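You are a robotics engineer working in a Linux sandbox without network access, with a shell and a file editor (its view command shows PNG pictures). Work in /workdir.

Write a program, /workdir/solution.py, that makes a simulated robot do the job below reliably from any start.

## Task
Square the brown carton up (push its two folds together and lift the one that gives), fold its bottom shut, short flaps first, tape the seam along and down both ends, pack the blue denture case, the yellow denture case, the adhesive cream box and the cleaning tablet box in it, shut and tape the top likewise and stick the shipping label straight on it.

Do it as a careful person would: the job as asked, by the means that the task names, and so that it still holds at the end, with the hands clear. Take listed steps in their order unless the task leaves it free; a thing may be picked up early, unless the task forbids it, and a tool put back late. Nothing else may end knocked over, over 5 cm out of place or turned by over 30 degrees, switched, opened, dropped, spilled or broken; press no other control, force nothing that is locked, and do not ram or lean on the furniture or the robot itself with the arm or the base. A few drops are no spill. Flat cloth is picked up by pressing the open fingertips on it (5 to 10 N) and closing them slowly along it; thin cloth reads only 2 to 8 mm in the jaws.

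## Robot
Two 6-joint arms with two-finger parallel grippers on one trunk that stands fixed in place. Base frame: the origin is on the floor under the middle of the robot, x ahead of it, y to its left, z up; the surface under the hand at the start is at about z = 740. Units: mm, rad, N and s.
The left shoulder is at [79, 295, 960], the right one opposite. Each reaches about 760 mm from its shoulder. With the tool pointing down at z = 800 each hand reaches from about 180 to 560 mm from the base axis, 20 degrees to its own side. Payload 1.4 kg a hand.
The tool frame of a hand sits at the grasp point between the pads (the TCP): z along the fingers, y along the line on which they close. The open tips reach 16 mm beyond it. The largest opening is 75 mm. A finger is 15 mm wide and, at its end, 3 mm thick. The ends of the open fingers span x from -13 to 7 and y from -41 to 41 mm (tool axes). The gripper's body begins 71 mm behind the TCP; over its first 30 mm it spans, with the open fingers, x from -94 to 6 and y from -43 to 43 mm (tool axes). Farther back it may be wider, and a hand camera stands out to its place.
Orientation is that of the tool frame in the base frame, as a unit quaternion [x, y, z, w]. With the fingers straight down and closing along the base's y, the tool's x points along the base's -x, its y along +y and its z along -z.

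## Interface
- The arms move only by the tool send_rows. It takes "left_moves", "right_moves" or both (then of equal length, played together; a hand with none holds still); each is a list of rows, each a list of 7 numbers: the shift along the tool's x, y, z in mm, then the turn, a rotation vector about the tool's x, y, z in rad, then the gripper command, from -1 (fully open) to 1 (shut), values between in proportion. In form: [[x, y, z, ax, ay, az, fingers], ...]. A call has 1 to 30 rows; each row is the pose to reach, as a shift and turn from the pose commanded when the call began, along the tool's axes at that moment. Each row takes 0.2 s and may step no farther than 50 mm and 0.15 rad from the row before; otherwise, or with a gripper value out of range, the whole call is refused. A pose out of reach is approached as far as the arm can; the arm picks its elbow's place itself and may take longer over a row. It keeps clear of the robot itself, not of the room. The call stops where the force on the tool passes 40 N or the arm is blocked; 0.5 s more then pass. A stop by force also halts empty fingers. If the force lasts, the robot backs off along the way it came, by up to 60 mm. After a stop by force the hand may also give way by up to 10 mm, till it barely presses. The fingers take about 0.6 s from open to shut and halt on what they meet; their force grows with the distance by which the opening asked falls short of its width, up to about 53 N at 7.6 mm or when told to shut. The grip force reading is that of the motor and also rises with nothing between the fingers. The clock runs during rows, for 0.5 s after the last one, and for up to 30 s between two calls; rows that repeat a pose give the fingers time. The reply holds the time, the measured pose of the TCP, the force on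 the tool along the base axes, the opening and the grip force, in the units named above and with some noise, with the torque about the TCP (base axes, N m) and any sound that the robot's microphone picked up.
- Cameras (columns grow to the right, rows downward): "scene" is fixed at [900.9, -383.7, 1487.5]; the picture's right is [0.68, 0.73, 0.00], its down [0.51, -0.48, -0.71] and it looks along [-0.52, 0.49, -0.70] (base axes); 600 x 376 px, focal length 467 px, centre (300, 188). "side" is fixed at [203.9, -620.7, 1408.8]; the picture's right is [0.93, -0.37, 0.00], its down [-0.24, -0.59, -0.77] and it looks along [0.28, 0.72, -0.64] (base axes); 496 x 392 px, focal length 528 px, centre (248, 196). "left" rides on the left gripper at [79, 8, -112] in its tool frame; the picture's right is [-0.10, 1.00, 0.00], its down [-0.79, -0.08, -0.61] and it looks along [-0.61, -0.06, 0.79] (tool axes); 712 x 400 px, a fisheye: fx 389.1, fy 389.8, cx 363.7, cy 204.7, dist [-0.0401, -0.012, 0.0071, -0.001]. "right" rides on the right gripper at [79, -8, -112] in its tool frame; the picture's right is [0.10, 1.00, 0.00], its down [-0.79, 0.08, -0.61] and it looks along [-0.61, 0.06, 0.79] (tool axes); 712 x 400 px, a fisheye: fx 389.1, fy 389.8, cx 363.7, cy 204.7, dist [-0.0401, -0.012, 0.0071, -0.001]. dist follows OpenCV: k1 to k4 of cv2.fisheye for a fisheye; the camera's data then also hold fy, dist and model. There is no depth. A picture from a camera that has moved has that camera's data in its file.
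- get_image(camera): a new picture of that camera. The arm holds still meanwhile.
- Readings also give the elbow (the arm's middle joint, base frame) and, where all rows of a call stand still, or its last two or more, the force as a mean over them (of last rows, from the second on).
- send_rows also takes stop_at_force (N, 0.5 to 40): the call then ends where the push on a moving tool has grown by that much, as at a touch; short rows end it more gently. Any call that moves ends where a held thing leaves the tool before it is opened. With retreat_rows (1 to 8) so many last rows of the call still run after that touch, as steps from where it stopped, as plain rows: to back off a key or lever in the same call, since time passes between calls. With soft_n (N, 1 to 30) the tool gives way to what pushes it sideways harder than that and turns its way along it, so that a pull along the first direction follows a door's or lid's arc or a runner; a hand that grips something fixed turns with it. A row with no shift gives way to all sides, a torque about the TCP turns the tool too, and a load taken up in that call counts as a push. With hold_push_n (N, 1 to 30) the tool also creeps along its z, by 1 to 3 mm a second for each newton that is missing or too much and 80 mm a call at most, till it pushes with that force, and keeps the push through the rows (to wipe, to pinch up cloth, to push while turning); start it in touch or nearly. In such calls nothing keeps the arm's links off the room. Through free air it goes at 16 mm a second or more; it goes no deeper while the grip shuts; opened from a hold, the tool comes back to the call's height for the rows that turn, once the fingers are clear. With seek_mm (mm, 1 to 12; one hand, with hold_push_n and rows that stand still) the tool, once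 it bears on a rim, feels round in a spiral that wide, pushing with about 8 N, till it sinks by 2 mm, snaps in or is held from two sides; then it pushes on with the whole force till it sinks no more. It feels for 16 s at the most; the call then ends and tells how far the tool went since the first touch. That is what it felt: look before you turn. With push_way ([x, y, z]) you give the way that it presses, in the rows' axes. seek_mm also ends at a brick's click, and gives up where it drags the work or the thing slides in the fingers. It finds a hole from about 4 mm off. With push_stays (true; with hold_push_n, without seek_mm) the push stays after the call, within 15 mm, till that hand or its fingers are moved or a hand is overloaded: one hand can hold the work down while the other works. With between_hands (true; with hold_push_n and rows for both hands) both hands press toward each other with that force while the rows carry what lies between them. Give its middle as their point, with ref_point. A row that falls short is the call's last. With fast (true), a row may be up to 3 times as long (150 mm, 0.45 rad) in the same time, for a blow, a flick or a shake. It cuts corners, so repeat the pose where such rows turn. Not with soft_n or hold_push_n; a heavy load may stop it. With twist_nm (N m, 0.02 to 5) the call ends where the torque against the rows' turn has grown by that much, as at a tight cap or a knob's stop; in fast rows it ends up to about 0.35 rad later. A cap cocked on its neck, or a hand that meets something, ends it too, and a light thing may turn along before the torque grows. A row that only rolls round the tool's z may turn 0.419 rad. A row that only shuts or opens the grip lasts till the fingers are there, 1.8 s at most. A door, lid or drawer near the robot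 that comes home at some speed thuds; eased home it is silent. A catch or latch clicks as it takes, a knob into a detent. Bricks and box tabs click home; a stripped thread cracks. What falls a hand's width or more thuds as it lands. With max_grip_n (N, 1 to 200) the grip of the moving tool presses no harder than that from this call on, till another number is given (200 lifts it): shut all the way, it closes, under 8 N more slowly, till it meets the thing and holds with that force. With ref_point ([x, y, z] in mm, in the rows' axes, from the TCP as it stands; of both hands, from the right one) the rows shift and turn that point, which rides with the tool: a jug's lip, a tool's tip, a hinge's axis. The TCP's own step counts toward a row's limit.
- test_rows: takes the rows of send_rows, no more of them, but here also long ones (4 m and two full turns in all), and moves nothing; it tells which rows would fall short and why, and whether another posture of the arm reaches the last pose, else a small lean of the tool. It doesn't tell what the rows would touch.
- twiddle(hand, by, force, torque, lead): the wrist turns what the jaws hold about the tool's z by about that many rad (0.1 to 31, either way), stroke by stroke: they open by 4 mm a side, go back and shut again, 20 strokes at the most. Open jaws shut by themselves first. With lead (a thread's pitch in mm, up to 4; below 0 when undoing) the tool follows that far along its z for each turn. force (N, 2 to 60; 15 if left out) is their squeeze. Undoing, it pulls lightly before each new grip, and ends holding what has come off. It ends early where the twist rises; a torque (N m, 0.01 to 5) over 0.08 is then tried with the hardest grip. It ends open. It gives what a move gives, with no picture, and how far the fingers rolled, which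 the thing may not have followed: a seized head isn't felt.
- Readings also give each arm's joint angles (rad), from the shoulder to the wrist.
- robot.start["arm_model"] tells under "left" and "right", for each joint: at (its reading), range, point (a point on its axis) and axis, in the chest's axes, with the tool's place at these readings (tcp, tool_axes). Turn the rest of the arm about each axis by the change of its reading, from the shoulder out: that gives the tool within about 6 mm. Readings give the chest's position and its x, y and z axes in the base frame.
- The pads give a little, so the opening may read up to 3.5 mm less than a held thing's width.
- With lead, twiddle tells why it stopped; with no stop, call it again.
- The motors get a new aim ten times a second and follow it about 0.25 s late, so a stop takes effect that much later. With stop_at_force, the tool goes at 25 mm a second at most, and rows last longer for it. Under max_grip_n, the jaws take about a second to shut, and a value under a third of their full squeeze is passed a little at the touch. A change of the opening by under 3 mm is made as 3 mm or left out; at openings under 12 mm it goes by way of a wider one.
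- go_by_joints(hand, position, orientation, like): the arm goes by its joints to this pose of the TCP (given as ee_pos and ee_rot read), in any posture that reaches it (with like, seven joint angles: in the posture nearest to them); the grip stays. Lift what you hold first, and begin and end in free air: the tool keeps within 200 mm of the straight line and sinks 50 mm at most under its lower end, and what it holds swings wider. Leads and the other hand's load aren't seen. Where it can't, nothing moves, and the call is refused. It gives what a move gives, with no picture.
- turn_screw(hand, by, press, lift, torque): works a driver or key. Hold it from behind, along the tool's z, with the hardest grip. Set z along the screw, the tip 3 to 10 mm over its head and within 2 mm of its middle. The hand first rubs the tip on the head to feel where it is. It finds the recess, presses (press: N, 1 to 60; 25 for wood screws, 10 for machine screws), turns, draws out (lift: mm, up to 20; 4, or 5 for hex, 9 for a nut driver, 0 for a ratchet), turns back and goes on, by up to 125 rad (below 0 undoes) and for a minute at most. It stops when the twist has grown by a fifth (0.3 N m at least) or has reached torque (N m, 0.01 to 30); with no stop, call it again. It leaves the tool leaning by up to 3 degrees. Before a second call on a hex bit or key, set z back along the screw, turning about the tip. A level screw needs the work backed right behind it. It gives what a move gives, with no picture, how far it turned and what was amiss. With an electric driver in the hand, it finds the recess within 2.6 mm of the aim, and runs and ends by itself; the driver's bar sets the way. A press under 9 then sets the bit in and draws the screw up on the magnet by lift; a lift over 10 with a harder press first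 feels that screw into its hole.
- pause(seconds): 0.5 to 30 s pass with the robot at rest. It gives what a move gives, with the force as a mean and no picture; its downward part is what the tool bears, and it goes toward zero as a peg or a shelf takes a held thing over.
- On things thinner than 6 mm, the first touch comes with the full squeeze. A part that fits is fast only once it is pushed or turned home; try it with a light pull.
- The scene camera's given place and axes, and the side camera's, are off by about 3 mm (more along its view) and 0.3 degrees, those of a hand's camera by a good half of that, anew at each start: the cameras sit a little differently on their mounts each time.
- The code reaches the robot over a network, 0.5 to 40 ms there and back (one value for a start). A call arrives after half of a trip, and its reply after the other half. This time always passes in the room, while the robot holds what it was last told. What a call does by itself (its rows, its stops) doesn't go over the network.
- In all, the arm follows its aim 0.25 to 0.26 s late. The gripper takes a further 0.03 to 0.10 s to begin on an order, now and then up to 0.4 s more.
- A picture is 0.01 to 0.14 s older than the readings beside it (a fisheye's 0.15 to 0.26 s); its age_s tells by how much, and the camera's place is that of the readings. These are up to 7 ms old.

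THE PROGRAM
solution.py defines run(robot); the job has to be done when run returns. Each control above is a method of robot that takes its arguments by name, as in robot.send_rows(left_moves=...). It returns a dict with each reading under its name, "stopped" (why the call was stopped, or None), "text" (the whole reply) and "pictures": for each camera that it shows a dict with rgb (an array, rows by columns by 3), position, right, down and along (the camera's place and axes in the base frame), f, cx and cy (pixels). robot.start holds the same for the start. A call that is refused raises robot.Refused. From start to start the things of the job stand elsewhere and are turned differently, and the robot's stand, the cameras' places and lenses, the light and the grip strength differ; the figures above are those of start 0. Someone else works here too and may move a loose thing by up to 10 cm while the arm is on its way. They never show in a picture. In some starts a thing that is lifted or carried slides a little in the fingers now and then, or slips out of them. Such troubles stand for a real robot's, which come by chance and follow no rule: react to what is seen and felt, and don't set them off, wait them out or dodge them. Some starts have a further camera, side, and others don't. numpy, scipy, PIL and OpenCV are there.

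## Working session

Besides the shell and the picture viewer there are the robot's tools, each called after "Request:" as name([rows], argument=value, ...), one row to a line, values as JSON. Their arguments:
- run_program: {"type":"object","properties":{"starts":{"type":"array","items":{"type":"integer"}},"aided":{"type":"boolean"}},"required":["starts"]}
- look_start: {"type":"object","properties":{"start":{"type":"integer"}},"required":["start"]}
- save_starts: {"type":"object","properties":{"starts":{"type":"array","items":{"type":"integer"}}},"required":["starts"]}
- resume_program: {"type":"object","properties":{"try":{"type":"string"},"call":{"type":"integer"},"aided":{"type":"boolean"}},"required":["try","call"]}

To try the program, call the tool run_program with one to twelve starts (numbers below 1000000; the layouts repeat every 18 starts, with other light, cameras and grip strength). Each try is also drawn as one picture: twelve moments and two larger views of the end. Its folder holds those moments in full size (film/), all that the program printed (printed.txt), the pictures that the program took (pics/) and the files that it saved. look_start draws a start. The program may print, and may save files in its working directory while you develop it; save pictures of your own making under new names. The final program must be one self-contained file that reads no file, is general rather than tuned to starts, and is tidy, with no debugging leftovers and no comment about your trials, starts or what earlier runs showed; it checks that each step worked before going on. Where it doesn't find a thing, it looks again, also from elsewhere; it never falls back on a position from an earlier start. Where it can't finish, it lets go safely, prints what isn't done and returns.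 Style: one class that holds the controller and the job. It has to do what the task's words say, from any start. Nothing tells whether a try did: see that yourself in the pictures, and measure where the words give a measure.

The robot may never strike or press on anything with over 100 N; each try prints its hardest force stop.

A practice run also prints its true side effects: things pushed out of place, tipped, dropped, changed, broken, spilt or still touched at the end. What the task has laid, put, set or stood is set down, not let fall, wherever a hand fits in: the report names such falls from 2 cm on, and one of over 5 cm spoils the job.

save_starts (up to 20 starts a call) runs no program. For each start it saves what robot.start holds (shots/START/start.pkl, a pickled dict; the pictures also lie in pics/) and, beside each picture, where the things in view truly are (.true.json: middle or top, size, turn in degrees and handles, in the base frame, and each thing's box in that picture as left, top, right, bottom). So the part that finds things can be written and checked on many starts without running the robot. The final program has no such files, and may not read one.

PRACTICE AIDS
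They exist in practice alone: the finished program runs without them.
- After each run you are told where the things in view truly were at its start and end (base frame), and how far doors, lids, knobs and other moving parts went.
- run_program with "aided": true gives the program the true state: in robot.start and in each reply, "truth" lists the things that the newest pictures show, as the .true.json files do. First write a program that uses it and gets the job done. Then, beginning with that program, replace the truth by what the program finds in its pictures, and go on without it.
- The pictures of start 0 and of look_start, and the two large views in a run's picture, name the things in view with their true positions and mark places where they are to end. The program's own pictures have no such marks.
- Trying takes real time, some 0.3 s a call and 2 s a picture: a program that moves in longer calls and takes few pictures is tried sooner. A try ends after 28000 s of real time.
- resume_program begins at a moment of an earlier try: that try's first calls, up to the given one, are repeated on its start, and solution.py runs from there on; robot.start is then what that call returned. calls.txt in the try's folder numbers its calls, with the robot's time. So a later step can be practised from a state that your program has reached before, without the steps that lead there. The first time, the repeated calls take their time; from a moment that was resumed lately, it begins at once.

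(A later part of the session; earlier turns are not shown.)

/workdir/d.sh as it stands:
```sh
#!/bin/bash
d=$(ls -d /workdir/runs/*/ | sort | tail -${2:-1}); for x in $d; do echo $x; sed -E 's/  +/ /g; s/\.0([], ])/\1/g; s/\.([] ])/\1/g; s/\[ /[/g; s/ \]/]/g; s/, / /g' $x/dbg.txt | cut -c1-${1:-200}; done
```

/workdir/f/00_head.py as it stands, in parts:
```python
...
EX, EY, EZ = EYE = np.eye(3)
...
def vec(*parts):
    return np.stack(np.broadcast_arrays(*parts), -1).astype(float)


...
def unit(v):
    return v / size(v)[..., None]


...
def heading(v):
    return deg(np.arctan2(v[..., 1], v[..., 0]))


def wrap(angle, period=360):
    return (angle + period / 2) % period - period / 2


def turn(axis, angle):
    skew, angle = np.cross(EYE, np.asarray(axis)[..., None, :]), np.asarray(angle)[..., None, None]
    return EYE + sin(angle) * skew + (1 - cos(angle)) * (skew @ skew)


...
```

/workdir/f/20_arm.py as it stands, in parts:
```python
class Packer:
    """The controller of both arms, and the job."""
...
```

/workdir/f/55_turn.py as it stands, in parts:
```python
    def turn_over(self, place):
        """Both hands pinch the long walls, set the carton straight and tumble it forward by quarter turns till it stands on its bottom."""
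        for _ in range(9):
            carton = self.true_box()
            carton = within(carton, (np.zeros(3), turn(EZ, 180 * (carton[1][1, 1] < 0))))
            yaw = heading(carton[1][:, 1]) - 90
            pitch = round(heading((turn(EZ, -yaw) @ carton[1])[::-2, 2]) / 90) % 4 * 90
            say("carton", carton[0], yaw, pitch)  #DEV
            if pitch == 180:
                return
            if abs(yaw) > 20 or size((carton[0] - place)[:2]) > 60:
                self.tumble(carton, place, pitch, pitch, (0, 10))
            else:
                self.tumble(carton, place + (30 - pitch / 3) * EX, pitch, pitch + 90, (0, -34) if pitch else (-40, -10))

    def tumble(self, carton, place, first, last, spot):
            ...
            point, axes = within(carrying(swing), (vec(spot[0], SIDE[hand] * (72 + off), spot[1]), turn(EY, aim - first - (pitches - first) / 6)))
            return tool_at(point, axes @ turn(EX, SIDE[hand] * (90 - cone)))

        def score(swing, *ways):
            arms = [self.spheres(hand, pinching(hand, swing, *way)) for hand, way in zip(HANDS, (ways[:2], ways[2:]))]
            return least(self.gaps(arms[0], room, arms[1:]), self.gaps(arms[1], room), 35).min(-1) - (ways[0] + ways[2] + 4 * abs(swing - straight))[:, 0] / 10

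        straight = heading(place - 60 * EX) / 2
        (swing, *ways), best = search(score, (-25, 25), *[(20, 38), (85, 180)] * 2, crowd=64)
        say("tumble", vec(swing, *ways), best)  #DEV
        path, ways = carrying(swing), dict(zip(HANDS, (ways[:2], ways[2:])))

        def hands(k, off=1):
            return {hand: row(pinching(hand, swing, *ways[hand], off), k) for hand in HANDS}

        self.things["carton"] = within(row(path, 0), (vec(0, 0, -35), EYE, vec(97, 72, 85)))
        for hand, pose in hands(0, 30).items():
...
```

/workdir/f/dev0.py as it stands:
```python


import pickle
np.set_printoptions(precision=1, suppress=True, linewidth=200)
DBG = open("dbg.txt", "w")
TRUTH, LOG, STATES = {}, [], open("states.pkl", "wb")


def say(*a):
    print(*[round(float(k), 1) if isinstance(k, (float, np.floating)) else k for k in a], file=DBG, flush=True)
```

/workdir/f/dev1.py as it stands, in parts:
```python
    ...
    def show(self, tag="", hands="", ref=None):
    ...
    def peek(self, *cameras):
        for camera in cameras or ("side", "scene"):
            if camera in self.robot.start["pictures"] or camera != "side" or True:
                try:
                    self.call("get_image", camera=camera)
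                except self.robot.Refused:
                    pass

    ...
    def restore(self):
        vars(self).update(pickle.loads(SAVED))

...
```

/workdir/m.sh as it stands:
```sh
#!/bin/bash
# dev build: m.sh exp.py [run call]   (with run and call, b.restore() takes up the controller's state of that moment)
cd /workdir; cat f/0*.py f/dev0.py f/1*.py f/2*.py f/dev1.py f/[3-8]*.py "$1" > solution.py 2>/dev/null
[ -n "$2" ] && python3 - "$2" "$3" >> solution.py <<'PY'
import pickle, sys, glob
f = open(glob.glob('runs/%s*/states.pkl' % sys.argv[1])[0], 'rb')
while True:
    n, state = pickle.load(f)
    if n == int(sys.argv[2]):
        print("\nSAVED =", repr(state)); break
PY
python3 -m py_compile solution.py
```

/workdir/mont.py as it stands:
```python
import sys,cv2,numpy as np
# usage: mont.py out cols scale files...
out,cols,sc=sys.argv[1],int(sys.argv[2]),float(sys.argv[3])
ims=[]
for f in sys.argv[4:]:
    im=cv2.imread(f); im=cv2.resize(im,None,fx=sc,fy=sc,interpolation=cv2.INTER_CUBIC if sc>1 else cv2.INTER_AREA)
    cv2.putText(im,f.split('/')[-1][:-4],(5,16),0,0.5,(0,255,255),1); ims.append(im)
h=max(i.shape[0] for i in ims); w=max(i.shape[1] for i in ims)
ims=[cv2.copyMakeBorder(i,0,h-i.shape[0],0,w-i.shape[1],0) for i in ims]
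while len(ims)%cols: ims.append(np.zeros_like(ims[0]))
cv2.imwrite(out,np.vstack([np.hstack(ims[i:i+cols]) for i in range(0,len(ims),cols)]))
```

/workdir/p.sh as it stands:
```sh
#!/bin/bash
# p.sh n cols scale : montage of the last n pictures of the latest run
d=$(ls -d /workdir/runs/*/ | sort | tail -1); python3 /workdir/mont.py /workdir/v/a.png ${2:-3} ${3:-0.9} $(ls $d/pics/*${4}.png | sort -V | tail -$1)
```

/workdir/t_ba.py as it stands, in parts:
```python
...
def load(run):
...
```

Request:
resume_program(try="056_start5", call=384, aided=true)

```text
start 5: the program ran to its end; ended at 817 s after 404 calls; force stops 0; side effects: none; picture: runs/066_start5/film.png
truly, at the start (base frame, mm): blue denture case middle [568.0, 219.0, 758.0], turned -82.0 degrees; brown carton inside top [348.0, 178.0, 813.0], turned -86.0 degrees; yellow denture case middle [569.0, 84.0, 758.0], turned 11.0 degrees; adhesive cream box middle [366.0, -171.0, 752.0], turned 144.0 degrees; cleaning tablet box middle [573.0, -31.0, 757.0], turned -102.0 degrees; shipping label middle [530.0, -160.0, 815.0], turned -86.0 degrees; brown carton left bottom flap middle [308.0, 200.0, 748.0], turned to 0.0 degrees (shut 90.0, open 0.0); brown carton left wall middle [388.0, 206.0, 748.0], turned to 2.0 degrees (shut 90.0, open 0.0); brown carton front bottom flap middle [306.0, 175.0, 742.0], turned to 0.0 degrees (shut 90.0, open 0.0); brown carton left top flap middle [468.0, 211.0, 748.0], turned to 0.0 degrees (shut 90.0, open 0.0); brown carton front top flap middle [474.0, 187.0, 742.0], turned to 0.0 degrees (shut 90.0, open 0.0); brown carton back bottom flap middle [316.0, 35.0, 751.0], turned to 0.0 degrees (shut 90.0, open 0.0); brown carton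 back wall middle [400.0, 41.0, 751.0], turned to 178.0 degrees (shut 90.0, open 0.0); red tape gun middle [418.0, 395.0, 769.0], turned 9.0 degrees; brown carton right bottom flap middle [322.0, 10.0, 744.0], turned to -0.0 degrees (shut 90.0, open 0.0); brown carton right wall middle [402.0, 16.0, 744.0], turned to 2.0 degrees (shut 90.0, open 0.0)
truly, at the end (base frame, mm): brown carton middle [432.0, 128.0, 859.0], turned 162.0 degrees; blue denture case middle [568.0, 218.0, 758.0], turned -82.0 degrees; brown carton inside top [410.0, 59.0, 901.0], turned 162.0 degrees; yellow denture case middle [569.0, 84.0, 758.0], turned 11.0 degrees; adhesive cream box middle [366.0, -171.0, 752.0], turned 144.0 degrees; cleaning tablet box middle [573.0, -31.0, 757.0], turned -102.0 degrees; shipping label middle [530.0, -160.0, 815.0], turned -86.0 degrees; brown carton back wall middle [382.0, -7.0, 858.0], turned to 92.8 degrees (shut 90.0, open 0.0); brown carton back bottom flap middle [392.0, 27.0, 907.0], turned to 89.9 degrees (shut 90.0, open 0.0); brown carton front bottom flap middle [421.0, 93.0, 907.0], turned to 89.9 degrees (shut 90.0, open 0.0); brown carton back top flap middle [383.0, -2.0, 775.0], turned to 8.2 degrees (shut 90.0, open 0.0); brown carton right bottom flap middle [348.0, 77.0, 903.0], turned to 89.7 degrees (shut 90.0, open 0.0); brown carton left bottom flap middle [465.0, 43.0, 903.0], turned to 89.7 degrees (shut 90.0, open 0.0); brown carton right wall middle [315.0, 90.0, 859.0], turned to 87.2 degrees (shut 90.0, open 0.0); brown carton left wall middle [499.0, 30.0, 859.0], turned to 87.2 degrees (shut 90.0, open 0.0); brown carton right top flap middle [315.0, 91.0, 779.0], turned to 0.0 degrees (shut 90.0, open 0.0)
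truly, parts that move: brown carton left bottom flap turns from 90 (shut) to 0 (open) degrees: 0 at the start, 0 to 90 on the way, 89.7 at the end; brown carton left wall turns from 90 (shut) to 0 (open) degrees: 2 at the start, 2 to 87.3 on the way, 87.2 at the end; brown carton front bottom flap turns from 90 (shut) to 0 (open) degrees: 0 at the start, 0 to 90.2 on the way, 89.9 at the end; brown carton left top flap turns from 90 (shut) to 0 (open) degrees: 0 at the start, 0 to 0 on the way, 0 at the end; brown carton front top flap turns from 90 (shut) to 0 (open) degrees: 0 at the start, 0 to 0 on the way, 0 at the end; brown carton back bottom flap turns from 90 (shut) to 0 (open) degrees: 0 at the start, 0 to 90.3 on the way, 89.9 at the end; brown carton back wall turns from 90 (shut) to 0 (open) degrees: 178 at the start, 92.7 to 178 on the way, 92.8 at the end; brown carton right bottom flap turns from 90 (shut) to 0 (open) degrees: -0 at the start, -0 to 90 on the way, 89.7 at the end
```

```bash
cd /workdir && ./d.sh 260 | tail -n +10
```

```text
DRAG 25 180 0 0 9 x [2 0] z [0 0] 146.5
DRAG 25 180 8 0 9 x [1 0] z [0 0] 148.4
DRAG 25 180 -8 0 9 x [1 0] z [0 0] 147.5
DRAG 25 180 18 0 9 x [1 0] z [0 -1] 149.7
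DRAG 25 180 -18 0 9 x [1 0] z [0 0] 149.8
DRAG 10 180 0 0 9 x [14 11] z [8 9] 146.1
skip 10 180 10 1.1
DRAG 10 180 -10 0 9 x [11 15] z [8 8] 147.8
DRAG 40 180 0 0 9 x [13 13] z [10 15] 147.1
DRAG 55 180 0 0 9 x [13 15] z [14 12] 147.7
DRAG 25 150 0 0 9 x [1 0] z [0 0] 147.0
DRAG 25 150 8 0 9 x [2 0] z [0 0] 148.0
DRAG 25 150 -8 0 9 x [11 11] z [0 -1] 148.3
DRAG 25 150 18 0 9 x [0 2] z [0 0] 149.9
DRAG 25 150 -18 0 9 x [13 15] z [14 11] 150.1
DRAG 10 150 0 0 9 x [11 14] z [8 11] 146.9
skip 10 150 10 2.7
skip 10 150 -10 -23.9
DRAG 40 150 0 0 9 x [12 12] z [13 13] 146.9
DRAG 55 150 0 0 9 x [12 14] z [11 10] 147.9
DRAG 25 120 0 0 9 x [15 15] z [10 10] 147.4
DRAG 25 120 8 0 9 x [-0 -0] z [0 0] 148.3
skip 25 120 -8 -19.2
DRAG 25 120 18 0 9 x [-3 1] z [0 0] 150.1
skip 25 120 -18 -79.4
skip 10 120 0 -30.7
skip 10 120 10 4.2
skip 10 120 -10 -169.5
DRAG 40 120 0 0 9 x [12 14] z [12 13] 147.4
skip 55 120 0 -1.1
DRAG 25 180 0 30 9 x [17 16] z [4 5] 160.1
DRAG 25 180 0 0 4 x [-0 -0] z [0 0] 148.4
```

```bash
cd /workdir
sed -i 's/\*\[(20, 38), (85, 180)\] \* 2/*[(43, 60), (85, 190)] * 2/' f/55_turn.py && cat > x4.py <<'E'


def run(robot):
    b = Packer(robot); b.restore()
    b.turn_over(vec(385, 45, 790))
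    b.peek(); b.show("end")
E
sed -i 's/for _ in range(9):/for _ in range(5):/' f/55_turn.py; ./m.sh x4.py 056 384 && echo ok
```

```text
ok
```

Request:
resume_program(try="056_start5", call=384, aided=true)

```text
start 5: the program ran to its end; ended at 536 s after 68 calls; force stops 0; side effects: none; picture: runs/067_start5/film.png
truly, at the start (base frame, mm): blue denture case middle [568.0, 219.0, 758.0], turned -82.0 degrees; brown carton inside top [348.0, 178.0, 813.0], turned -86.0 degrees; yellow denture case middle [569.0, 84.0, 758.0], turned 11.0 degrees; adhesive cream box middle [366.0, -171.0, 752.0], turned 144.0 degrees; cleaning tablet box middle [573.0, -31.0, 757.0], turned -102.0 degrees; shipping label middle [530.0, -160.0, 815.0], turned -86.0 degrees; brown carton left bottom flap middle [308.0, 200.0, 748.0], turned to 0.0 degrees (shut 90.0, open 0.0); brown carton left wall middle [388.0, 206.0, 748.0], turned to 2.0 degrees (shut 90.0, open 0.0); brown carton front bottom flap middle [306.0, 175.0, 742.0], turned to 0.0 degrees (shut 90.0, open 0.0); brown carton left top flap middle [468.0, 211.0, 748.0], turned to 0.0 degrees (shut 90.0, open 0.0); brown carton front top flap middle [474.0, 187.0, 742.0], turned to 0.0 degrees (shut 90.0, open 0.0); brown carton back bottom flap middle [316.0, 35.0, 751.0], turned to 0.0 degrees (shut 90.0, open 0.0); brown carton back wall middle [400.0, 41.0, 751.0], turned to 178.0 degrees (shut 90.0, open 0.0); red tape gun middle [418.0, 395.0, 769.0], turned 9.0 degrees; brown carton right bottom flap middle [322.0, 10.0, 744.0], turned to -0.0 degrees (shut 90.0, open 0.0); brown carton right wall middle [402.0, 16.0, 744.0], turned to 2.0 degrees (shut 90.0, open 0.0)
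truly, at the end (base frame, mm): brown carton middle [380.0, 119.0, 790.0], turned 3.0 degrees; blue denture case middle [568.0, 218.0, 758.0], turned -82.0 degrees; brown carton inside top [383.0, 47.0, 748.0], turned 3.0 degrees; yellow denture case middle [569.0, 84.0, 758.0], turned 11.0 degrees; adhesive cream box middle [366.0, -171.0, 752.0], turned 144.0 degrees; cleaning tablet box middle [573.0, -31.0, 757.0], turned -102.0 degrees; shipping label middle [530.0, -160.0, 815.0], turned -86.0 degrees; brown carton front top flap middle [380.0, 118.0, 874.0], turned to 1.0 degrees (shut 90.0, open 0.0); brown carton back wall middle [393.0, -24.0, 790.0], turned to 92.7 degrees (shut 90.0, open 0.0); brown carton back top flap middle [393.0, -19.0, 873.0], turned to 8.2 degrees (shut 90.0, open 0.0); brown carton front bottom flap middle [381.0, 83.0, 742.0], turned to 90.2 degrees (shut 90.0, open 0.0); brown carton back bottom flap middle [391.0, 12.0, 742.0], turned to 90.2 degrees (shut 90.0, open 0.0); brown carton right top flap middle [483.0, 52.0, 870.0], turned to 0.0 degrees (shut 90.0, open 0.0); brown carton right wall middle [483.0, 52.0, 790.0], turned to 87.3 degrees (shut 90.0, open 0.0); brown carton right bottom flap middle [447.0, 49.0, 746.0], turned to 89.9 degrees (shut 90.0, open 0.0); brown carton left top flap middle [290.0, 43.0, 870.0], turned to 0.2 degrees (shut 90.0, open 0.0)
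truly, parts that move: brown carton left bottom flap turns from 90 (shut) to 0 (open) degrees: 0 at the start, 0 to 90 on the way, 89.9 at the end; brown carton left wall turns from 90 (shut) to 0 (open) degrees: 2 at the start, 2 to 87.3 on the way, 87.3 at the end; brown carton front bottom flap turns from 90 (shut) to 0 (open) degrees: 0 at the start, 0 to 90.2 on the way, 90.2 at the end; brown carton left top flap turns from 90 (shut) to 0 (open) degrees: 0 at the start, 0 to 0.2 on the way, 0.2 at the end; brown carton front top flap turns from 90 (shut) to 0 (open) degrees: 0 at the start, 0 to 1 on the way, 1 at the end; brown carton back bottom flap turns from 90 (shut) to 0 (open) degrees: 0 at the start, 0 to 90.3 on the way, 90.2 at the end; brown carton back wall turns from 90 (shut) to 0 (open) degrees: 178 at the start, 92.7 to 178 on the way, 92.7 at the end; brown carton right bottom flap turns from 90 (shut) to 0 (open) degrees: -0 at the start, -0 to 90 on the way, 89.9 at the end
```

```bash
cd /workdir && ./d.sh 260; ./p.sh 6 3 0.9
```

```text
/workdir/runs/067_start5/
carton [380.4 27.5 858.6] 31.3 0
tumble [3.9 43 163.5 43 160] 26.4
  393 0 [811 907] [5 -8.9 -1] [-4.6 7.3 0.4]
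  394 0 [817 913] [3.6 -8.4 0.4] [-3.8 7.8 0.3]
  395 0 [819 916] [3.1 -9.2 -0] [-3.4 7.8 0.2]
  396 0 [818 916] [1.3 -7.7 1.3] [-2.4 8.6 0.6]
  397 0 [820 916] [2.1 -10 -0.4] [-1.7 8.6 0.6]
  398 0 [819 916] [0.5 -8.4 0.9] [-1.1 8.7 0.6]
  399 0 [811 908] [-0.1 -8.8 0.4] [-0.2 9.5 -0.1]
carton [385.4 44.1 858.6] 3.7 0
tumble [11.7 47.2 151.2 43.4 115.9] 8.4
  410 0 [812 908] [-0.8 -7 1.4] [-3.2 5 2]
  413 15 [817 962] [0 -9.2 -0.1] [-1.7 6.6 1.9]
  415 30 [779 991] [0.3 -9.1 0.5] [-1.2 7.3 1]
  417 45 [786 994] [0.5 -7.8 1.4] [-1.2 7.1 0.8]
  419 60 [790 984] [1 -8.3 0.4] [-1.4 7.1 0.8]
  421 75 [770 972] [1.7 -8.7 0.5] [-1.2 6.7 0.9]
  423 90 [742 953] [1.5 -8.3 0.1] [-1.7 7.4 -0.1]
carton [389 40.2 838.5] 11.7 90
tumble [4.2 56.1 146.3 48.9 120] -6.9
  434 90 [744 934] [0.3 -7.7 1.5] [-2.7 7.7 0.4]
  436 105 [757 961] [1.2 -8.7 1.5] [-2.6 8.4 0.2]
  438 120 [755 967] [1.2 -9 1.3] [-2.8 8.7 0.7]
  440 135 [751 957] [1.6 -9.6 1] [-2.6 9.1 0.7]
  442 150 [753 926] [1.9 -9.5 1.2] [-2.2 8.8 1.6]
  444 165 [751 892] [1.7 -9.3 1.1] [-1.7 8.7 1.7]
  446 180 [742 838] [0.8 -9.3 0.6] [-1.5 9 1.1]
carton [386.3 46.9 790.3] 3.9 180
452 end bbf=90 btf=8 Fbf=90 rbf=89 [383 47 748] 3 t90
```

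View /workdir/v/a.png

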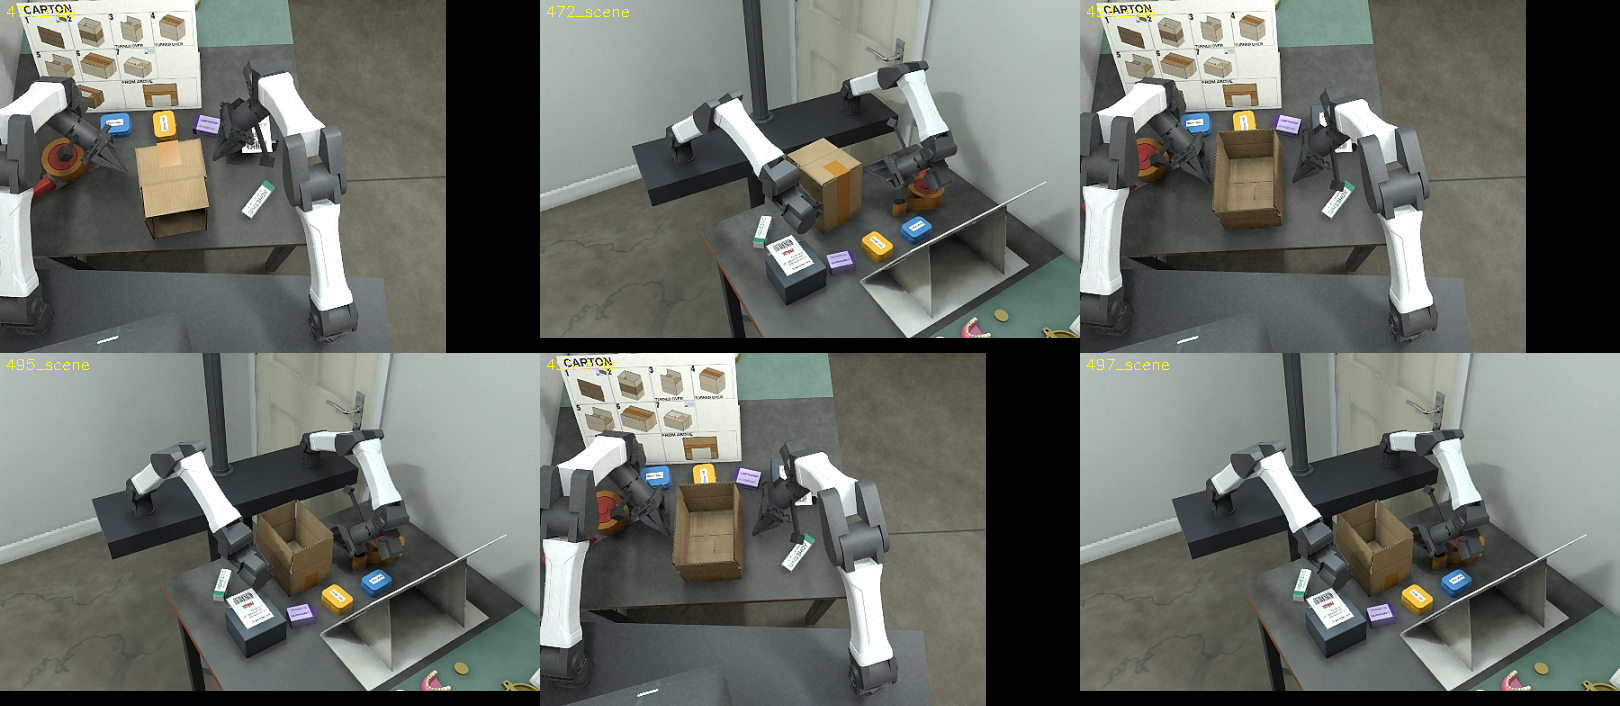

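```bash
cd /workdir; cat f/50_close.py f/60_gun.py x4h.py; tail -42 runs/049*/solution.py | grep -v SAVED | cut -c1-220
```

```text
    # Folding

    def fold_long_flaps(self, carton, target, along=55):
        """The right hand sets the carton to the target by its right flap; both hands fold the long flaps over the short ones."""
        room, rolled, hold = self.room("carton"), np.linspace(0, 57, 4), self.plan_hold(target, along)
        ploughing = hold(vec(66, 52, 40, 33, 24), vec(47, 38, 24, 11, 1))
        plough = self.spheres("right", row(ploughing, [0, 2, 3, 4]), 36)

        def spanning(sideways, lean, across, high):
            return within(target, tool_at(vec(0, across, high), turn(EX, sideways) @ turn(EY, lean) @ frame(-EZ, EX)))

        def score(slant, where, *span):
            free = joined(flap_grip(carton, -90, 0, slant, where, vec(100, 52)), flap_grip(target, -90, 40, slant, where))
            right, left = self.spheres("right", flap_grip(target, -90, rolled, slant, where), 4), self.spheres("left", spanning(*span, vec(44, 44, 44, 44)), 75)
            return least(self.gaps(self.spheres("right", free, 45), room).min(-1), self.gaps(right, room, [left]).min(-1), 20,
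                         box_gap(right, body(target)).min((-1, -2)) + 12, self.gaps(left, room, [plough]).min(-1),
                         self.gaps(left, [flap(target, 90, 0), flap(target, -90, rolled)]).min(-1) + 5) \
                - (abs(where / 20) + abs(span[1] / 3) + abs(span[2] / 20))[:, 0]

        (slant, where, *span), best = search(score, (20, 75), (-75, -20), (-45, 10), (-15, 15), (0, 45))
        say("long", vec(slant, where, *span), best)  #DEV
        self.things["carton"] = body(carton, 118)
        self.travel("right", flap_grip(carton, -90, 0, slant, where, 100), 45)
        self.follow(15, right=flap_grip(carton, -90, 0, slant, where))
        self.settle("right")
        self.jaws("right", 0)
        self.show("gripped", "r", carton)  #DEV
        start, end = flap_grip(carton, -90, 0, slant, where), flap_grip(target, -90, 0, slant, where)
        self.follow(15, right=joined(shifted(start, 3 * EZ), shifted(end, 3 * EZ), end))
        self.settle("right")
        self.show("set", "r", target)  #DEV
        self.things["carton"] = body(target, 70)
        self.travel("left", withdrawn(spanning(*span, 44), 125), 75, self.room() + [flap(target, side, 0) for side in (90, -90)])
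        self.follow(15, left=spanning(*span, 44))
        self.settle("left", rounds=1)
        self.show("shorts", "l", target)  #DEV
        self.follow(right=flap_grip(target, -90, rolled[1:], slant, where))
        self.show("roll", "r", target)  #DEV
        self.follow(right=flap_grip(target, -90, 40, slant, where))
        self.jaws("right", 25)
        self.relax("right")
        self.move(right=withdrawn(self.goal["right"], 50))
        self.show("released", "l", target)  #DEV
        self.things["carton"] = body(target, 105)
        self.travel("right", hold(90, 60), 36)
        self.follow(right=ploughing)
        self.press("right", -8 * EZ, HEEL)
        self.settle("right", rounds=1)
        self.relax("left")
        self.move(left=withdrawn(self.goal["left"], 125))
        self.show("pressed", "r", target)  #DEV
        self.fold_last_flap(target, hold, along)

    def fold_last_flap(self, carton, hold, along):
        room, folding, still = self.room("carton"), np.linspace(-30, 70, 6), [self.standing("right")]

        def pushing(x, y, roll, dx, dy, angles=folding):
            share = (angles + 30) / 100
            return tool_at(on_flap(carton, 90, angles, -along, 60), leaning(x + share * dx, y + share * dy, roll))

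        def score(*way):
            left = self.spheres("left", pushing(*way))
            return least(self.gaps(left, room, still), self.slant_gaps(left, flap(carton, 90, folding)), 20).min(-1) - (abs(way[3] / 50) + abs(way[4] / 50))[:, 0]

        way, best = search(score, (-40, 60), (-60, 60), (-180, 180), (-30, 30), (-30, 30))
        say("second", way, best)  #DEV
        self.things["carton"] = body(carton, 120)
        self.travel("left", shifted(row(pushing(*way), 0), 10 * carton[1][:, 1]), 0)
        self.press("right", -11 * EZ, HEEL)
        for angle in (-15, -5, 0, 4, 8, 12, 18, 24, 30, 37, 44, 52, 60, 66, 72):
            self.follow(left=pushing(*way, angle), right=self.goal["right"])
            self.show("push %d" % angle, "lr", carton) if angle in (30, 72) else 0  #DEV
        self.relax("left", "right")
        self.move(left=pushing(*way, vec(50, 30, 0)), right=hold(30, 10))
        self.move(left=withdrawn(self.goal["left"], 50), right=hold(30, 75, 38))
        self.show("creased", "r", carton)  #DEV
        carton = self.true_carton(carton[0][2])
        hold = self.plan_hold(carton, along)
        self.opening["right"] = 14
        self.move(right=hold(-32, 75, 38))
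        self.follow(right=hold(vec(-32, -8, -2), vec(50, 20, 0), 38))
        self.press("right", -10 * EZ, HEEL)
        self.settle("right", rounds=2)
        self.things["carton"] = body(carton)
        self.show("hold", "r", carton)  #DEV

    def plan_hold(self, carton, along, arms=()):
        """A pose in which the right hand's fingers lie across the seam and keep both long flaps down."""
        def holding(crossing, out=0, up=0, lean=45):
            return within(carton, tool_at(vec(along, 14 - out, 46 + up), turn(EZ, crossing) @ frame(vec(0, sin(lean), -cos(lean)), EX), HEEL))

        def score(crossing):
            right = self.spheres("right", holding(crossing, vec(0, 20, 30, 70), vec(0, 0, 25, 60), vec(38, 45, 45, 45)), 36)
            return least(self.gaps(right, self.room("carton"), arms), 25).min(-1) - abs(crossing[:, 0]) / 3

        way, best = search(score, (-30, 30), rounds=1, crowd=12)
        say("hold", way, best)  #DEV
        return lambda *place: holding(*way, *place)

    # The tape gun

    def take_gun(self, gun, facing):
        grip = within(gun, gun_grip(facing))
        self.things["gun"] = (*gun, vec(153, 62, 29))
        self.travel("left", withdrawn(grip, 70), 55)
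        self.follow(15, left=withdrawn(grip, 25))
        self.move(6, left=grip)
        width = self.jaws("left", 0)
        say("gun width", width)  #DEV
        self.gun_hold = inverse(gun_grip(facing))
        self.carried["left"] = np.c_[within(self.gun_hold, (GUN_SPHERES[:, :3], EYE))[0], GUN_SPHERES[:, 3]]
        self.weight["left"] = GUN_WEIGHT * EZ, within(self.gun_hold, (vec(35, 0, -5), EYE))[0]
        del self.things["gun"]
        self.follow(left=shifted(grip, 15 * EZ))

    def holding_gun(self, gun):
        return within(gun, inverse(self.gun_hold))

    def lay_gun(self, gun):
        grip = self.holding_gun(gun)
        self.follow(left=shifted(grip, 4 * EZ))
        self.weight["left"], self.carried["left"] = (np.zeros(3), TIP), np.zeros((0, 4))
        self.relax("left")
        self.move(5, left=grip)
        self.jaws("left", 55)
        self.move(left=withdrawn(grip, 70))
        self.things["gun"] = (*gun, vec(153, 62, 29))


def setup(robot, carton):
    b = Packer(robot); b.restore()
    spot = within(b.gun_hold, (ROLLER, EYE))[0]
    def go(along, up, slope, force, tag="", pic=(), step=None, **k):
        b.press("left", carton[1] @ vec(force[0], 0, force[1]), spot)
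        if not np.any(force): b.rub["left"] *= 0
        pose = b.holding_gun(gun_on(carton, along, up, slope, **k))
        q, m = motor_angles("left", pose, b.error["left"])
        if m < 3: say("LIMIT", q, m); raise SystemExit
        b.follow(step or (8 if np.any(force) else 25), left=pose)
        if tag: b.show(tag, "l", carton)
        if pic: b.peek(*pic)
    return b, go


def heard(word):
    return open("dbg.txt").read().count("heard: " + word)
        self.travel("left", withdrawn(grip, 70), 55)
        self.follow(15, left=withdrawn(grip, 25))
        self.move(6, left=grip)
        width = self.jaws("left", 0)
        say("gun width", width)  #DEV
        self.gun_hold = inverse(gun_grip(facing))
        self.carried["left"] = np.c_[within(self.gun_hold, (GUN_SPHERES[:, :3], EYE))[0], GUN_SPHERES[:, 3]]
        self.weight["left"] = GUN_WEIGHT * EZ, within(self.gun_hold, (vec(35, 0, -5), EYE))[0]
        del self.things["gun"]
        self.follow(left=shifted(grip, 15 * EZ))

    def holding_gun(self, gun):
        return within(gun, inverse(self.gun_hold))

    def lay_gun(self, gun):
        grip = self.holding_gun(gun)
        self.follow(left=shifted(grip, 4 * EZ))
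        self.weight["left"], self.carried["left"] = (np.zeros(3), TIP), np.zeros((0, 4))
        self.relax("left")
        self.move(5, left=grip)
        self.jaws("left", 55)
        self.move(left=withdrawn(grip, 70))
        self.things["gun"] = (*gun, vec(153, 62, 29))


def run(robot):
    b = Packer(robot)
    b.calls = 108; b.start5()
    gun = vec(427, 356, 769), turn(EZ, -51)
    b.things["gun"] = (*gun, vec(153, 62, 29))
    target = vec(385, 45, 859), turn(EZ, 27)
    b.fold_long_flaps(b.true_carton(859), target)
    b.peek("right")
    b.take_gun(gun, 1)
    b.follow(15, left=shifted(b.goal["left"], 45 * EZ))
    carton = b.true_carton(859); say(carton[0], heading(carton[1][:, 0]))
    spot = within(b.gun_hold, (ROLLER, EYE))[0]
    b.travel("left", b.holding_gun(gun_on(carton, -130, 90, 75)))
    b.press("left", (0, 0, 0), spot)
    b.settle("left"); b.show("over", "lr", carton)
    b.follow(15, left=b.holding_gun(gun_on(carton, -122, 5, 75))); b.show("before", "lr", carton)
    b.peek("side", "scene", "right"); say(TRUTH["red tape gun"], within(b.pose("left"), b.gun_hold)[0])
```

```bash
cd /workdir && cat src/sq.py src/fold.py; grep -n "def " src/turn.py src/flaps.py src/gun.py; sed -n '/def hoist/,$p' src/turn.py
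```

```text
TIP = vec(0, 0, 16)


def flatframe(T):
    f = T["front bottom flap"]
    v = vec(*f["axis"]); v[2] = 0; v = unit(v); u = np.cross(v, EZ)
    c = vec(*f["pivot"]) + 48 * u - 70 * v; c[2] = TABLE
    return c, u, v


def gcmd(opening):
    return 2 * (75 - opening) / 75 - 1


def at(h, t, R, F=(0, 0, 0), off=TIP):
    return bear(h, t - R @ off, R, (vec(*F), t))


def square(b, top=148, zl=0.0, zr=8.5, shift=90):
    OFF = {"left": TIP, "right": vec(0, -13, 16)}
    tip = lambda h: b.pose(h)[0] + b.pose(h)[1] @ OFF[h]
    A = lambda h, t, F=(0, 0, 0): at(h, t, R[h], F, OFF[h])
    c, u, v = flatframe(b.truth)
    yaw = deg(np.arctan2(u[1], u[0]))
    R = {"left": rot(u, -30) @ down(yaw, 10), "right": rot(u, 20) @ down(yaw, 20)}
    P = {h: c + v * 190 * SIDE[h] for h in HANDS}
    b.move(left=A("left", P["left"] + EZ * 60) + (1,), right=A("right", P["right"] + EZ * 60) + (gcmd(26),))
    b.move(**{h: A(h, P[h] + EZ * 15) for h in HANDS}, step=15)
    b.move(**{h: A(h, P[h], (0, 0, -4)) for h in HANDS}, step=5)
    z0 = {h: tip(h)[2] for h in HANDS}
    Z = {"left": z0["left"] + zl, "right": z0["right"] + zr}
    off = {h: 0.0 for h in HANDS}
    for y in (187, 184, 181, 178, 174, 170, 166, 162):
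        b.move(**{h: A(h, (c + v * y * SIDE[h]) * vec(1, 1, 0) + EZ * (Z[h] + off[h])) for h in HANDS}, step=5)
        for h in HANDS:
            off[h] += 0.7 * (Z[h] - tip(h)[2])
    T = {h: tip(h) for h in HANDS}
    say("tips", T, z0)
    L = lambda y, z, fy=0, fz=0: A("left", T["left"] + v * y + EZ * z, v * fy + EZ * fz)
    Rt = lambda y, z, fy=0, fz=0: A("right", T["right"] + v * y + EZ * z, v * fy + EZ * fz)
    b.move(left=L(0, 0, -7, -0.6), right=Rt(0, 0, 8, -1), step=8)
    b.move(right=Rt(0, 30, 8), step=8)
    for f in (12, 16, 20, 23, 26, 29, 32, 35):
        b.move(left=L(0, 0, -f * 0.9, -2), right=Rt(0, 30, f, -0.08 * f), step=10); b.angles(f)
        if b.truth["left wall"]["now"] > 5:
            break
    arc = lambda a, s=0, fy=0, fz=0, dz=0: Rt(140 - 140 * np.cos(rad(a)) - s, 140 * np.sin(rad(a)) - 10 + dz, fy, fz)
    for a, f in ((17, 19), (24, 17), (32, 13), (40, 9), (50, 6), (60, 3)):
        b.move(left=L(0, 0, -f, -3), right=arc(a, 0, f, -f * np.tan(rad(a / 3)), 5), step=12); b.angles(a); b.show(a, ["right"])
    b.move(left=L(0, 4), right=arc(60))
    b.move(left=L(-shift, 4), right=arc(60, shift), step=10); b.show("shift"); b.angles()
    for a in (75, 90, 100):
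        b.move(right=arc(a, shift, 1), step=10); b.show(a, ["right"]); b.angles()
    b.move(right=arc(100, shift, 1, -5, -3), step=5); b.show("press", ["right"]); b.angles()
    b.move(left=L(-shift + 20, 50), step=15)
    b.move(left=L(-shift + 60, 200))
    for a in (110, 120, 130, 138):
        b.move(right=arc(a, shift, 2, -3, 3), step=10); b.show(a, ["right"]); b.angles()
    b.wait(15)
    for a in (135, 120, 105, 90):
        b.move(right=arc(a, shift, 0, 0, 10), step=10); b.angles(a)
    b.move(right=arc(85, shift, 0, 0, 60), step=10); b.angles("free")


def stand_frame(b, z=860):
    """Middle, seam direction (leftward) of the standing carton, from the truth."""
    for n in ("inside", "brown carton", "left wall", "right wall"):
        b.truth.pop(n, None)
    b.look("side"); b.look("scene")
    T = b.truth
    if "inside" in T:
        c, X = vec(*T["inside"]["top"]), rot(EZ, T["inside"]["yaw"]) @ EX
    else:
        l, r = vec(*T["left wall"]["centre"]), vec(*T["right wall"]["centre"])
        c, X = (l + r) / 2, unit(l - r)
    c[2] = z
    return c, X if X[1] + X[0] > 0 else -X


def flap_box(c, N, long, theta):
    """The flap over the wall with outward normal N, folded in by theta (degrees, one or many)."""
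    th = rad(np.atleast_1d(theta).astype(float))[:, None]
    f, n = EZ * np.cos(th) - N * np.sin(th), N * np.cos(th) + EZ * np.sin(th)
    hinge = c + (N * 70 + EZ * 48 if long else N * 95 + EZ * 44.5)
    return (hinge + 35 * f)[:, None], np.stack([np.cross(f, n), f, n], -1), vec(95 if long else 67, 35, 1.5)


def leaning(x):
    """Tool axes from its lean toward x and y and its roll, in degrees."""
    x = np.atleast_2d(rad(x))
    return Rot.from_rotvec(x[:, [1, 0, 2]] * (1, -1, 0)).as_matrix() @ turns(EZ, x[:, 2]) @ DOWN


def plan_pair(c, X, N, long, thetas, others, boxes, r=52):
    """Both hands fold the flaps over the walls N (left hand) and -N (right hand)."""
    k = np.linspace(0, 1, len(thetas))[:, None]
    flaps = {h: flap_box(c, N * SIDE[h], long, thetas) for h in HANDS}
    T = np.cross(EZ, N)
    body = (c, np.column_stack([X, np.cross(EZ, X), EZ]), vec(95, 70, 48))
    def poses(x):
        out = {}
        for h, y in zip(HANDS, (x[:6], x[6:12])):
            R = leaning(y[:3] + k * y[3:])
            m, A, _ = flaps[h]
            out[h] = m[:, 0] + A[:, :, 1] * (r - 35) + A[:, :, 2] * 3 + T * x[12] - R @ TIP, R
        return out
    def score(x):
        P = poses(x)
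        gs, S = [], []
        for h in HANDS:
            g, cs, rs = room_gap(h, *P[h], 0, boxes + others)
            reach = np.minimum(np.linalg.norm(cs - (P[h][0] + P[h][1] @ TIP)[:, None], axis=-1) / 150, 1)
            gs += [g, (box_gap(cs, rs, flaps[h]) / reach)[:, TIPS:].min(), box_gap(cs, rs, flaps[HANDS[h == "left"]]).min() + 5]
            S += [cs, rs]
        return min(*gs, ball_gap(*S).min() - 5, 30) - 0.02 * np.abs(x[[3, 4, 5, 9, 10, 11]]).sum() - 0.1 * abs(x[12])
    lo, hi = (-40, -60, -180, -30, -30, -1), (60, 60, 180, 30, 30, 1)
    x, sc = search(score, lo + lo + (-40,), hi + hi + (40,), rounds=25, size=100)
    say("pair", x.round(), sc)
    return poses(x)


def fold_pair(b, c, X, long, top, hold, short_at=90):
    Y = np.cross(EZ, X)
    N = (Y if Y[0] < 0 else -Y) if long else X
    boxes = thing_boxes(b.truth)
    others = [flap_box(c, X * s, False, short_at) if long else flap_box(c, Y * s, True, 0) for s in (-1, 1)]
    thetas = np.linspace(-20, top, 9)
    P = plan_pair(c, X, N, long, thetas, [] if long else others, boxes)
    own = [(c, np.column_stack([X, Y, EZ]), vec(95, 70, 120))]
    for h in HANDS:
        transit(b, h, P[h][0][0] + N * SIDE[h] * 10, P[h][1][0], boxes + own, 1)
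    W = lambda k, f=0: {h: bear(h, P[h][0][k], P[h][1][k], (-EZ * f, P[h][0][k])) for h in HANDS}
    for k in range(9):
        b.move(**W(k), step=8); b.angles(round(thetas[k]))
    b.move(**W(8, 3), step=8); b.show("held"); b.angles()
    b.look("scene")
    b.wait(hold); b.angles("held")
    for k in (6, 4, 2, 0):
        b.move(**W(k), step=12)
    b.angles("free")
    for _ in range(3):
        b.wait(10); b.angles("10s")
src/turn.py:3:def thing_boxes(T):
src/turn.py:14:def room_gap(h, p, R, opening, boxes, table=True):
src/turn.py:20:def plan_turn(c0, C0, c1, C1, boxes, grip, share=1.0):
src/turn.py:32:        def poses(x):
src/turn.py:38:        def score(x):
src/turn.py:51:def transit(b, h, p, R, boxes, g=None, extra=None):
src/turn.py:58:    def curve(x, n):
src/turn.py:61:    def gaps(x):
src/turn.py:69:    def score(x):
src/turn.py:88:def quarter(b, c0, C0, c1, C1, grip, squeeze=4):
src/turn.py:96:    def W(k, f, out_by=0, dz=0):
src/turn.py:107:def hoist(b, c0, C0, end, c1, yaw1, sag=8):
src/turn.py:121:    def poses(x, side):
src/turn.py:129:    def score(x, h, side):
src/flaps.py:3:def clearance(P, avoid, touch, opening=None, others=()):
src/flaps.py:14:def held(b, h):
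src/flaps.py:18:def body_box(c, X, tall=48):
src/flaps.py:22:def flap_path(c, N, long, thetas, x, r=52):
src/flaps.py:33:def flap_grip(c, X, x, thetas, up=0, back=0):
src/flaps.py:41:def join(*paths):
src/flaps.py:48:def start_long(b, c, X, c1, X1):
src/flaps.py:53:    def holder(x):
src/flaps.py:56:    def score(x):
src/flaps.py:93:def hold_longs(b, c, X, along=62, force=12):
src/flaps.py:96:    def poses(x):
src/gun.py:3:def gun_grip(c, yaw, flip, a, gam):
src/gun.py:8:def gun_balls(flip, a, gam):
src/gun.py:14:def take_gun(b, c, yaw, flip, a, gam, boxes):
src/gun.py:22:def loaded(c, yaw, flip, a, gam, up=0, share=1.0):
src/gun.py:27:def gun_truth(b):
src/gun.py:33:def turn_gun(b, c, yaw, spot, yaw1, flip, boxes):
def hoist(b, c0, C0, end, c1, yaw1, sag=8):
    """end: -1 bottom, +1 top flap. C0: carton axes with Y up. Stands the carton with that end up."""
    boxes = thing_boxes(b.truth)
    X, up, out = C0[:, 0], C0[:, 1], C0[:, 2] * end
    axis = np.cross(out, up)
    dyaw = yaw1 - deg(np.arctan2(-out[1], -out[0]))
    hinge0 = c0 + up * 70 + out * 48
    back = rot(EZ, dyaw) @ -out
    hinge1 = c1 * (1, 1, 0) + EZ * (TABLE + 168) + back * 70
    ks = np.array([0, 0, 0.5, 1, 1, 1, 1, 1])
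    edge = hinge1 - back * 140 - EZ * 168
    arc = [edge + back * (140 * np.sin(a) - 168 * np.cos(a)) + EZ * (168 * np.sin(a) + 140 * np.cos(a)) for a in rad((57, 57, 68, 79, 90))]
    top = arc[0] + EZ * 18
    hinges = np.array([hinge0, hinge0 + EZ * 30, (hinge0 + top) / 2 + EZ * 25, top] + [a + EZ * 3 for a in arc[1:]])
    def poses(x, side):
        bend, slant, along = x
        R0 = frame(-out * np.cos(rad(slant)) + X * np.sin(rad(slant)), up * side)
        tilt = bend + (90 - bend) * ks
        D = turns(EZ, rad(dyaw * ks)) @ turns(axis, rad(tilt))
        p, R = hinges + D @ (out * 48 + X * along), D @ R0
        p[0] = hinge0 + out * 70 + X * along + D[0] @ (-out * 22 + up * (38 * np.tan(rad(bend)) + 20 - 37))
        return p, R
    def score(x, h, side):
        p, R = poses(x, side)
        g, c, r = room_gap(h, p, R, 40, boxes)
        c0_, r0_, _ = balls(h, p[:1], R[:1], 75)
        walls = min(box_gap(c0_, r0_, (c0 + X * s * 95, C0, vec(2, 70, 118))).min() for s in (-1, 1))
        return min(g, walls + 15, box_gap(c0_[:, 26:], r0_[26:], (c0, C0, vec(95, 70, 120))).min(), 45) - 0.3 * x[0] - 0.1 * abs(x[2])
    found = [(search(lambda x: score(x, h, side), (10, -60, -40), (45, 60, 40), rounds=4, size=42), h, side) for h in HANDS for side in (-1, 1)]
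    say("hoist", found)
    (x, sc), h, side = max(found, key=lambda f: f[0][1])
    p, R = poses(x, side)
    transit(b, h, p[0] - R[0][:, 2] * 60, R[0], boxes + [(c0, C0, vec(95, 70, 120))], -1)
    b.move(**{h: (p[0], R[0])}, step=15); b.angles("in")
    b.move(**{h: [(p[1], R[1], -0.5)] + [(None, None, 1)] * 4}, step=10); b.angles("shut"); b.show("shut", [h])
    for k in range(2, 8):
        b.move(**{h: (p[k], R[k])}, step=12, turn=0.08); b.angles(k); b.show(k, [h])
    b.move(**{h: [(None, None, 0.2)] * 3}); b.angles("open")
    b.move(**{h: (p[7] + EZ * 70,)}, step=15); b.angles("free")
    return h
```

```bash
cd /workdir && cat lib.py; python3 - <<'E'
import json,glob,numpy as np
for s in range(18):
    T={}
    for f in glob.glob('shots/%d/pics/*.true.json'%s):
        t=json.load(open(f)); t=t if isinstance(t,list) else t['things']
        for x in t: T[x['name'].replace('brown carton ','')]=x
    if s==0:
        for n in ('blue denture case','shipping label','red tape gun'): print(T[n])
        print([n for n in T])
    f=T['front bottom flap']; v=np.array(f['axis'],float); v[2]=0; v/=np.linalg.norm(v); u=np.cross(v,[0,0,1]); c=np.array(f['pivot'])+48*u-70*v
    out='%2d c(%d,%d) %d |'%(s,c[0],c[1],np.degrees(np.arctan2(u[1],u[0])))
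    for n in ('blue denture case','yellow denture case','adhesive cream box','cleaning tablet box','shipping label','red tape gun'):
        x=T.get(n)
        out+=' %s(%d,%d,%d)'%(n[0],x['centre'][0],x['centre'][1],x['yaw']) if x else ' -'
    print(out, 'side' if glob.glob('shots/%d/pics/*side*'%s) else '')
E
```

```text
"""Loads the dev build for offline tests."""
import sys, subprocess, json
import fake
import solution as S
from solution import *
S.DBG = sys.stdout
def packer():
    b = Packer(fake.Fake({"left": (vec(330, 300, 1000), leaning(20, 0, 0)), "right": (vec(300, -250, 1000), leaning(20, 0, 0))}))
    return b
def states(run):
    import glob, pickle
    f, out = open(glob.glob('runs/%s*/states.pkl' % run)[0], 'rb'), {}
    try:
        while True:
            n, s = pickle.load(f); out[n] = pickle.loads(s)
    except EOFError:
        return out
{'name': 'blue denture case', 'centre': [627.0, 193.0, 758.0], 'size': [78.0, 58.0, 36.0], 'yaw': 95.0, 'tilt': 0, 'foot_top_z': [740.0, 776.0], 'box': [329, 268, 398, 324]}
{'name': 'shipping label', 'centre': [571.0, -196.0, 815.0], 'size': [76.0, 114.0, 0.0], 'yaw': -91.0, 'tilt': 0, 'foot_top_z': [814.0, 816.0], 'box': [48, 286, 125, 351]}Traceback (most recent call last):
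  File "<stdin>", line 8, in <module>
KeyError: 'red tape gun'
```

```bash
cd /workdir && cat >> lib.py <<'E'
def truth(s):
    import glob
    T = {}
    for f in glob.glob('shots/%d/pics/*.true.json' % s):
        t = json.load(open(f))
        for x in (t if isinstance(t, list) else t['things']): T[x['name'].replace('brown carton ', '')] = x
    return T
def flat_of(T):
    f = T['front bottom flap']; v = vec(*f['axis']) * (1, 1, 0); v = unit(v); u = np.cross(v, EZ); c = vec(*f['pivot']) + 48 * u - 70 * v; c[2] = 740
    return c, turn(EZ, heading(u))
E
python3 - <<'E'
from lib import *
import glob
for s in range(18):
    T=truth(s); c,R=flat_of(T); y=heading(R[:,0])
    out='%2d c(%d,%d) %d |'%(s,c[0],c[1],y)
    for n in ('blue denture case','yellow denture case','adhesive cream box','cleaning tablet box','shipping label','red tape gun'):
        x=T.get(n)
        if x:
            l=(vec(*x['centre'])-c)@R
            out+=' %s(%d,%d,%d)'%(n[0],l[0],l[1],wrap(x['yaw']-y,180))
        else: out+=' -'
    print(out, 'side' if glob.glob('shots/%d/pics/*side*'%s) else '')
E
```

```text
 0 c(463,87) -1 | b(161,109,-83) y(179,-21,87) a(-2,-309,0) c(-85,-209,-20) s(113,-280,-89) - side
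 1 c(447,106) 15 | b(236,75,64) y(184,-48,78) a(-166,-262,-11) c(181,-234,-46) s(96,-353,60) - side
 2 c(352,44) -11 | b(202,205,79) y(217,56,3) a(71,-242,-20) c(173,-57,-80) s(229,-210,65) - side
 3 c(363,148) 13 | b(205,76,-88) y(179,-79,-84) a(-36,-211,33) c(236,-279,-80) s(92,-288,81) r(123,262,-9) side
 4 c(478,60) -5 | b(173,121,-86) y(169,-82,13) a(-70,-210,-22) c(213,-194,-7) s(88,-306,86) - side
 5 c(394,110) 4 | b(180,96,-86) y(171,-38,6) a(-48,-278,-40) c(167,-153,73) s(116,-279,89) r(43,282,4) side
 6 c(364,193) -3 | b(178,152,87) y(181,-96,84) a(-17,-312,-48) c(93,-304,-3) s(190,-244,-76) - side
 7 c(453,28) 13 | b(234,96,89) y(175,-142,86) a(0,-255,-9) c(-129,-284,-11) s(146,-299,53) - side
 8 c(403,160) 2 | b(208,94,73) y(195,-8,-89) a(1,-294,-13) c(188,-139,-84) s(125,-279,67) - side
 9 c(483,82) 1 | b(169,127,-69) y(180,-19,86) a(-17,-340,22) c(181,-104,0) s(115,-279,89) - side
10 c(411,30) 2 | b(174,196,-5) y(189,69,68) a(14,-270,57) c(160,-79,-81) s(137,-217,66) r(69,333,11) side
11 c(454,143) 5 | b(180,95,-85) y(180,-19,87) a(-61,-234,36) c(153,-122,79) s(115,-280,-89) r(43,281,5) side
12 c(324,321) 31 | b(186,123,88) y(198,-6,-81) a(-14,-252,67) c(214,-124,39) s(100,-292,78) r(16,270,13) side
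13 c(414,105) 8 | b(213,134,-56) y(224,10,80) a(97,-266,84) c(218,-85,-6) s(181,-273,65) - side
14 c(408,95) 4 | b(183,95,-81) y(195,-26,88) a(50,-321,-53) c(186,-127,75) s(168,-312,-88) r(77,273,3) side
15 c(310,70) 6 | b(206,128,65) y(200,28,3) a(36,-207,4) c(175,-161,42) s(151,-300,61) r(78,276,-2) side
16 c(416,70) -6 | b(168,108,-13) y(171,-3,-66) a(-77,-285,-22) c(181,-133,-87) s(117,-279,89) - side
17 c(416,-18) -13 | b(178,145,-78) y(178,34,-85) a(105,-246,63) c(197,-63,-68) s(215,-241,-80) r(-11,286,13) side
```

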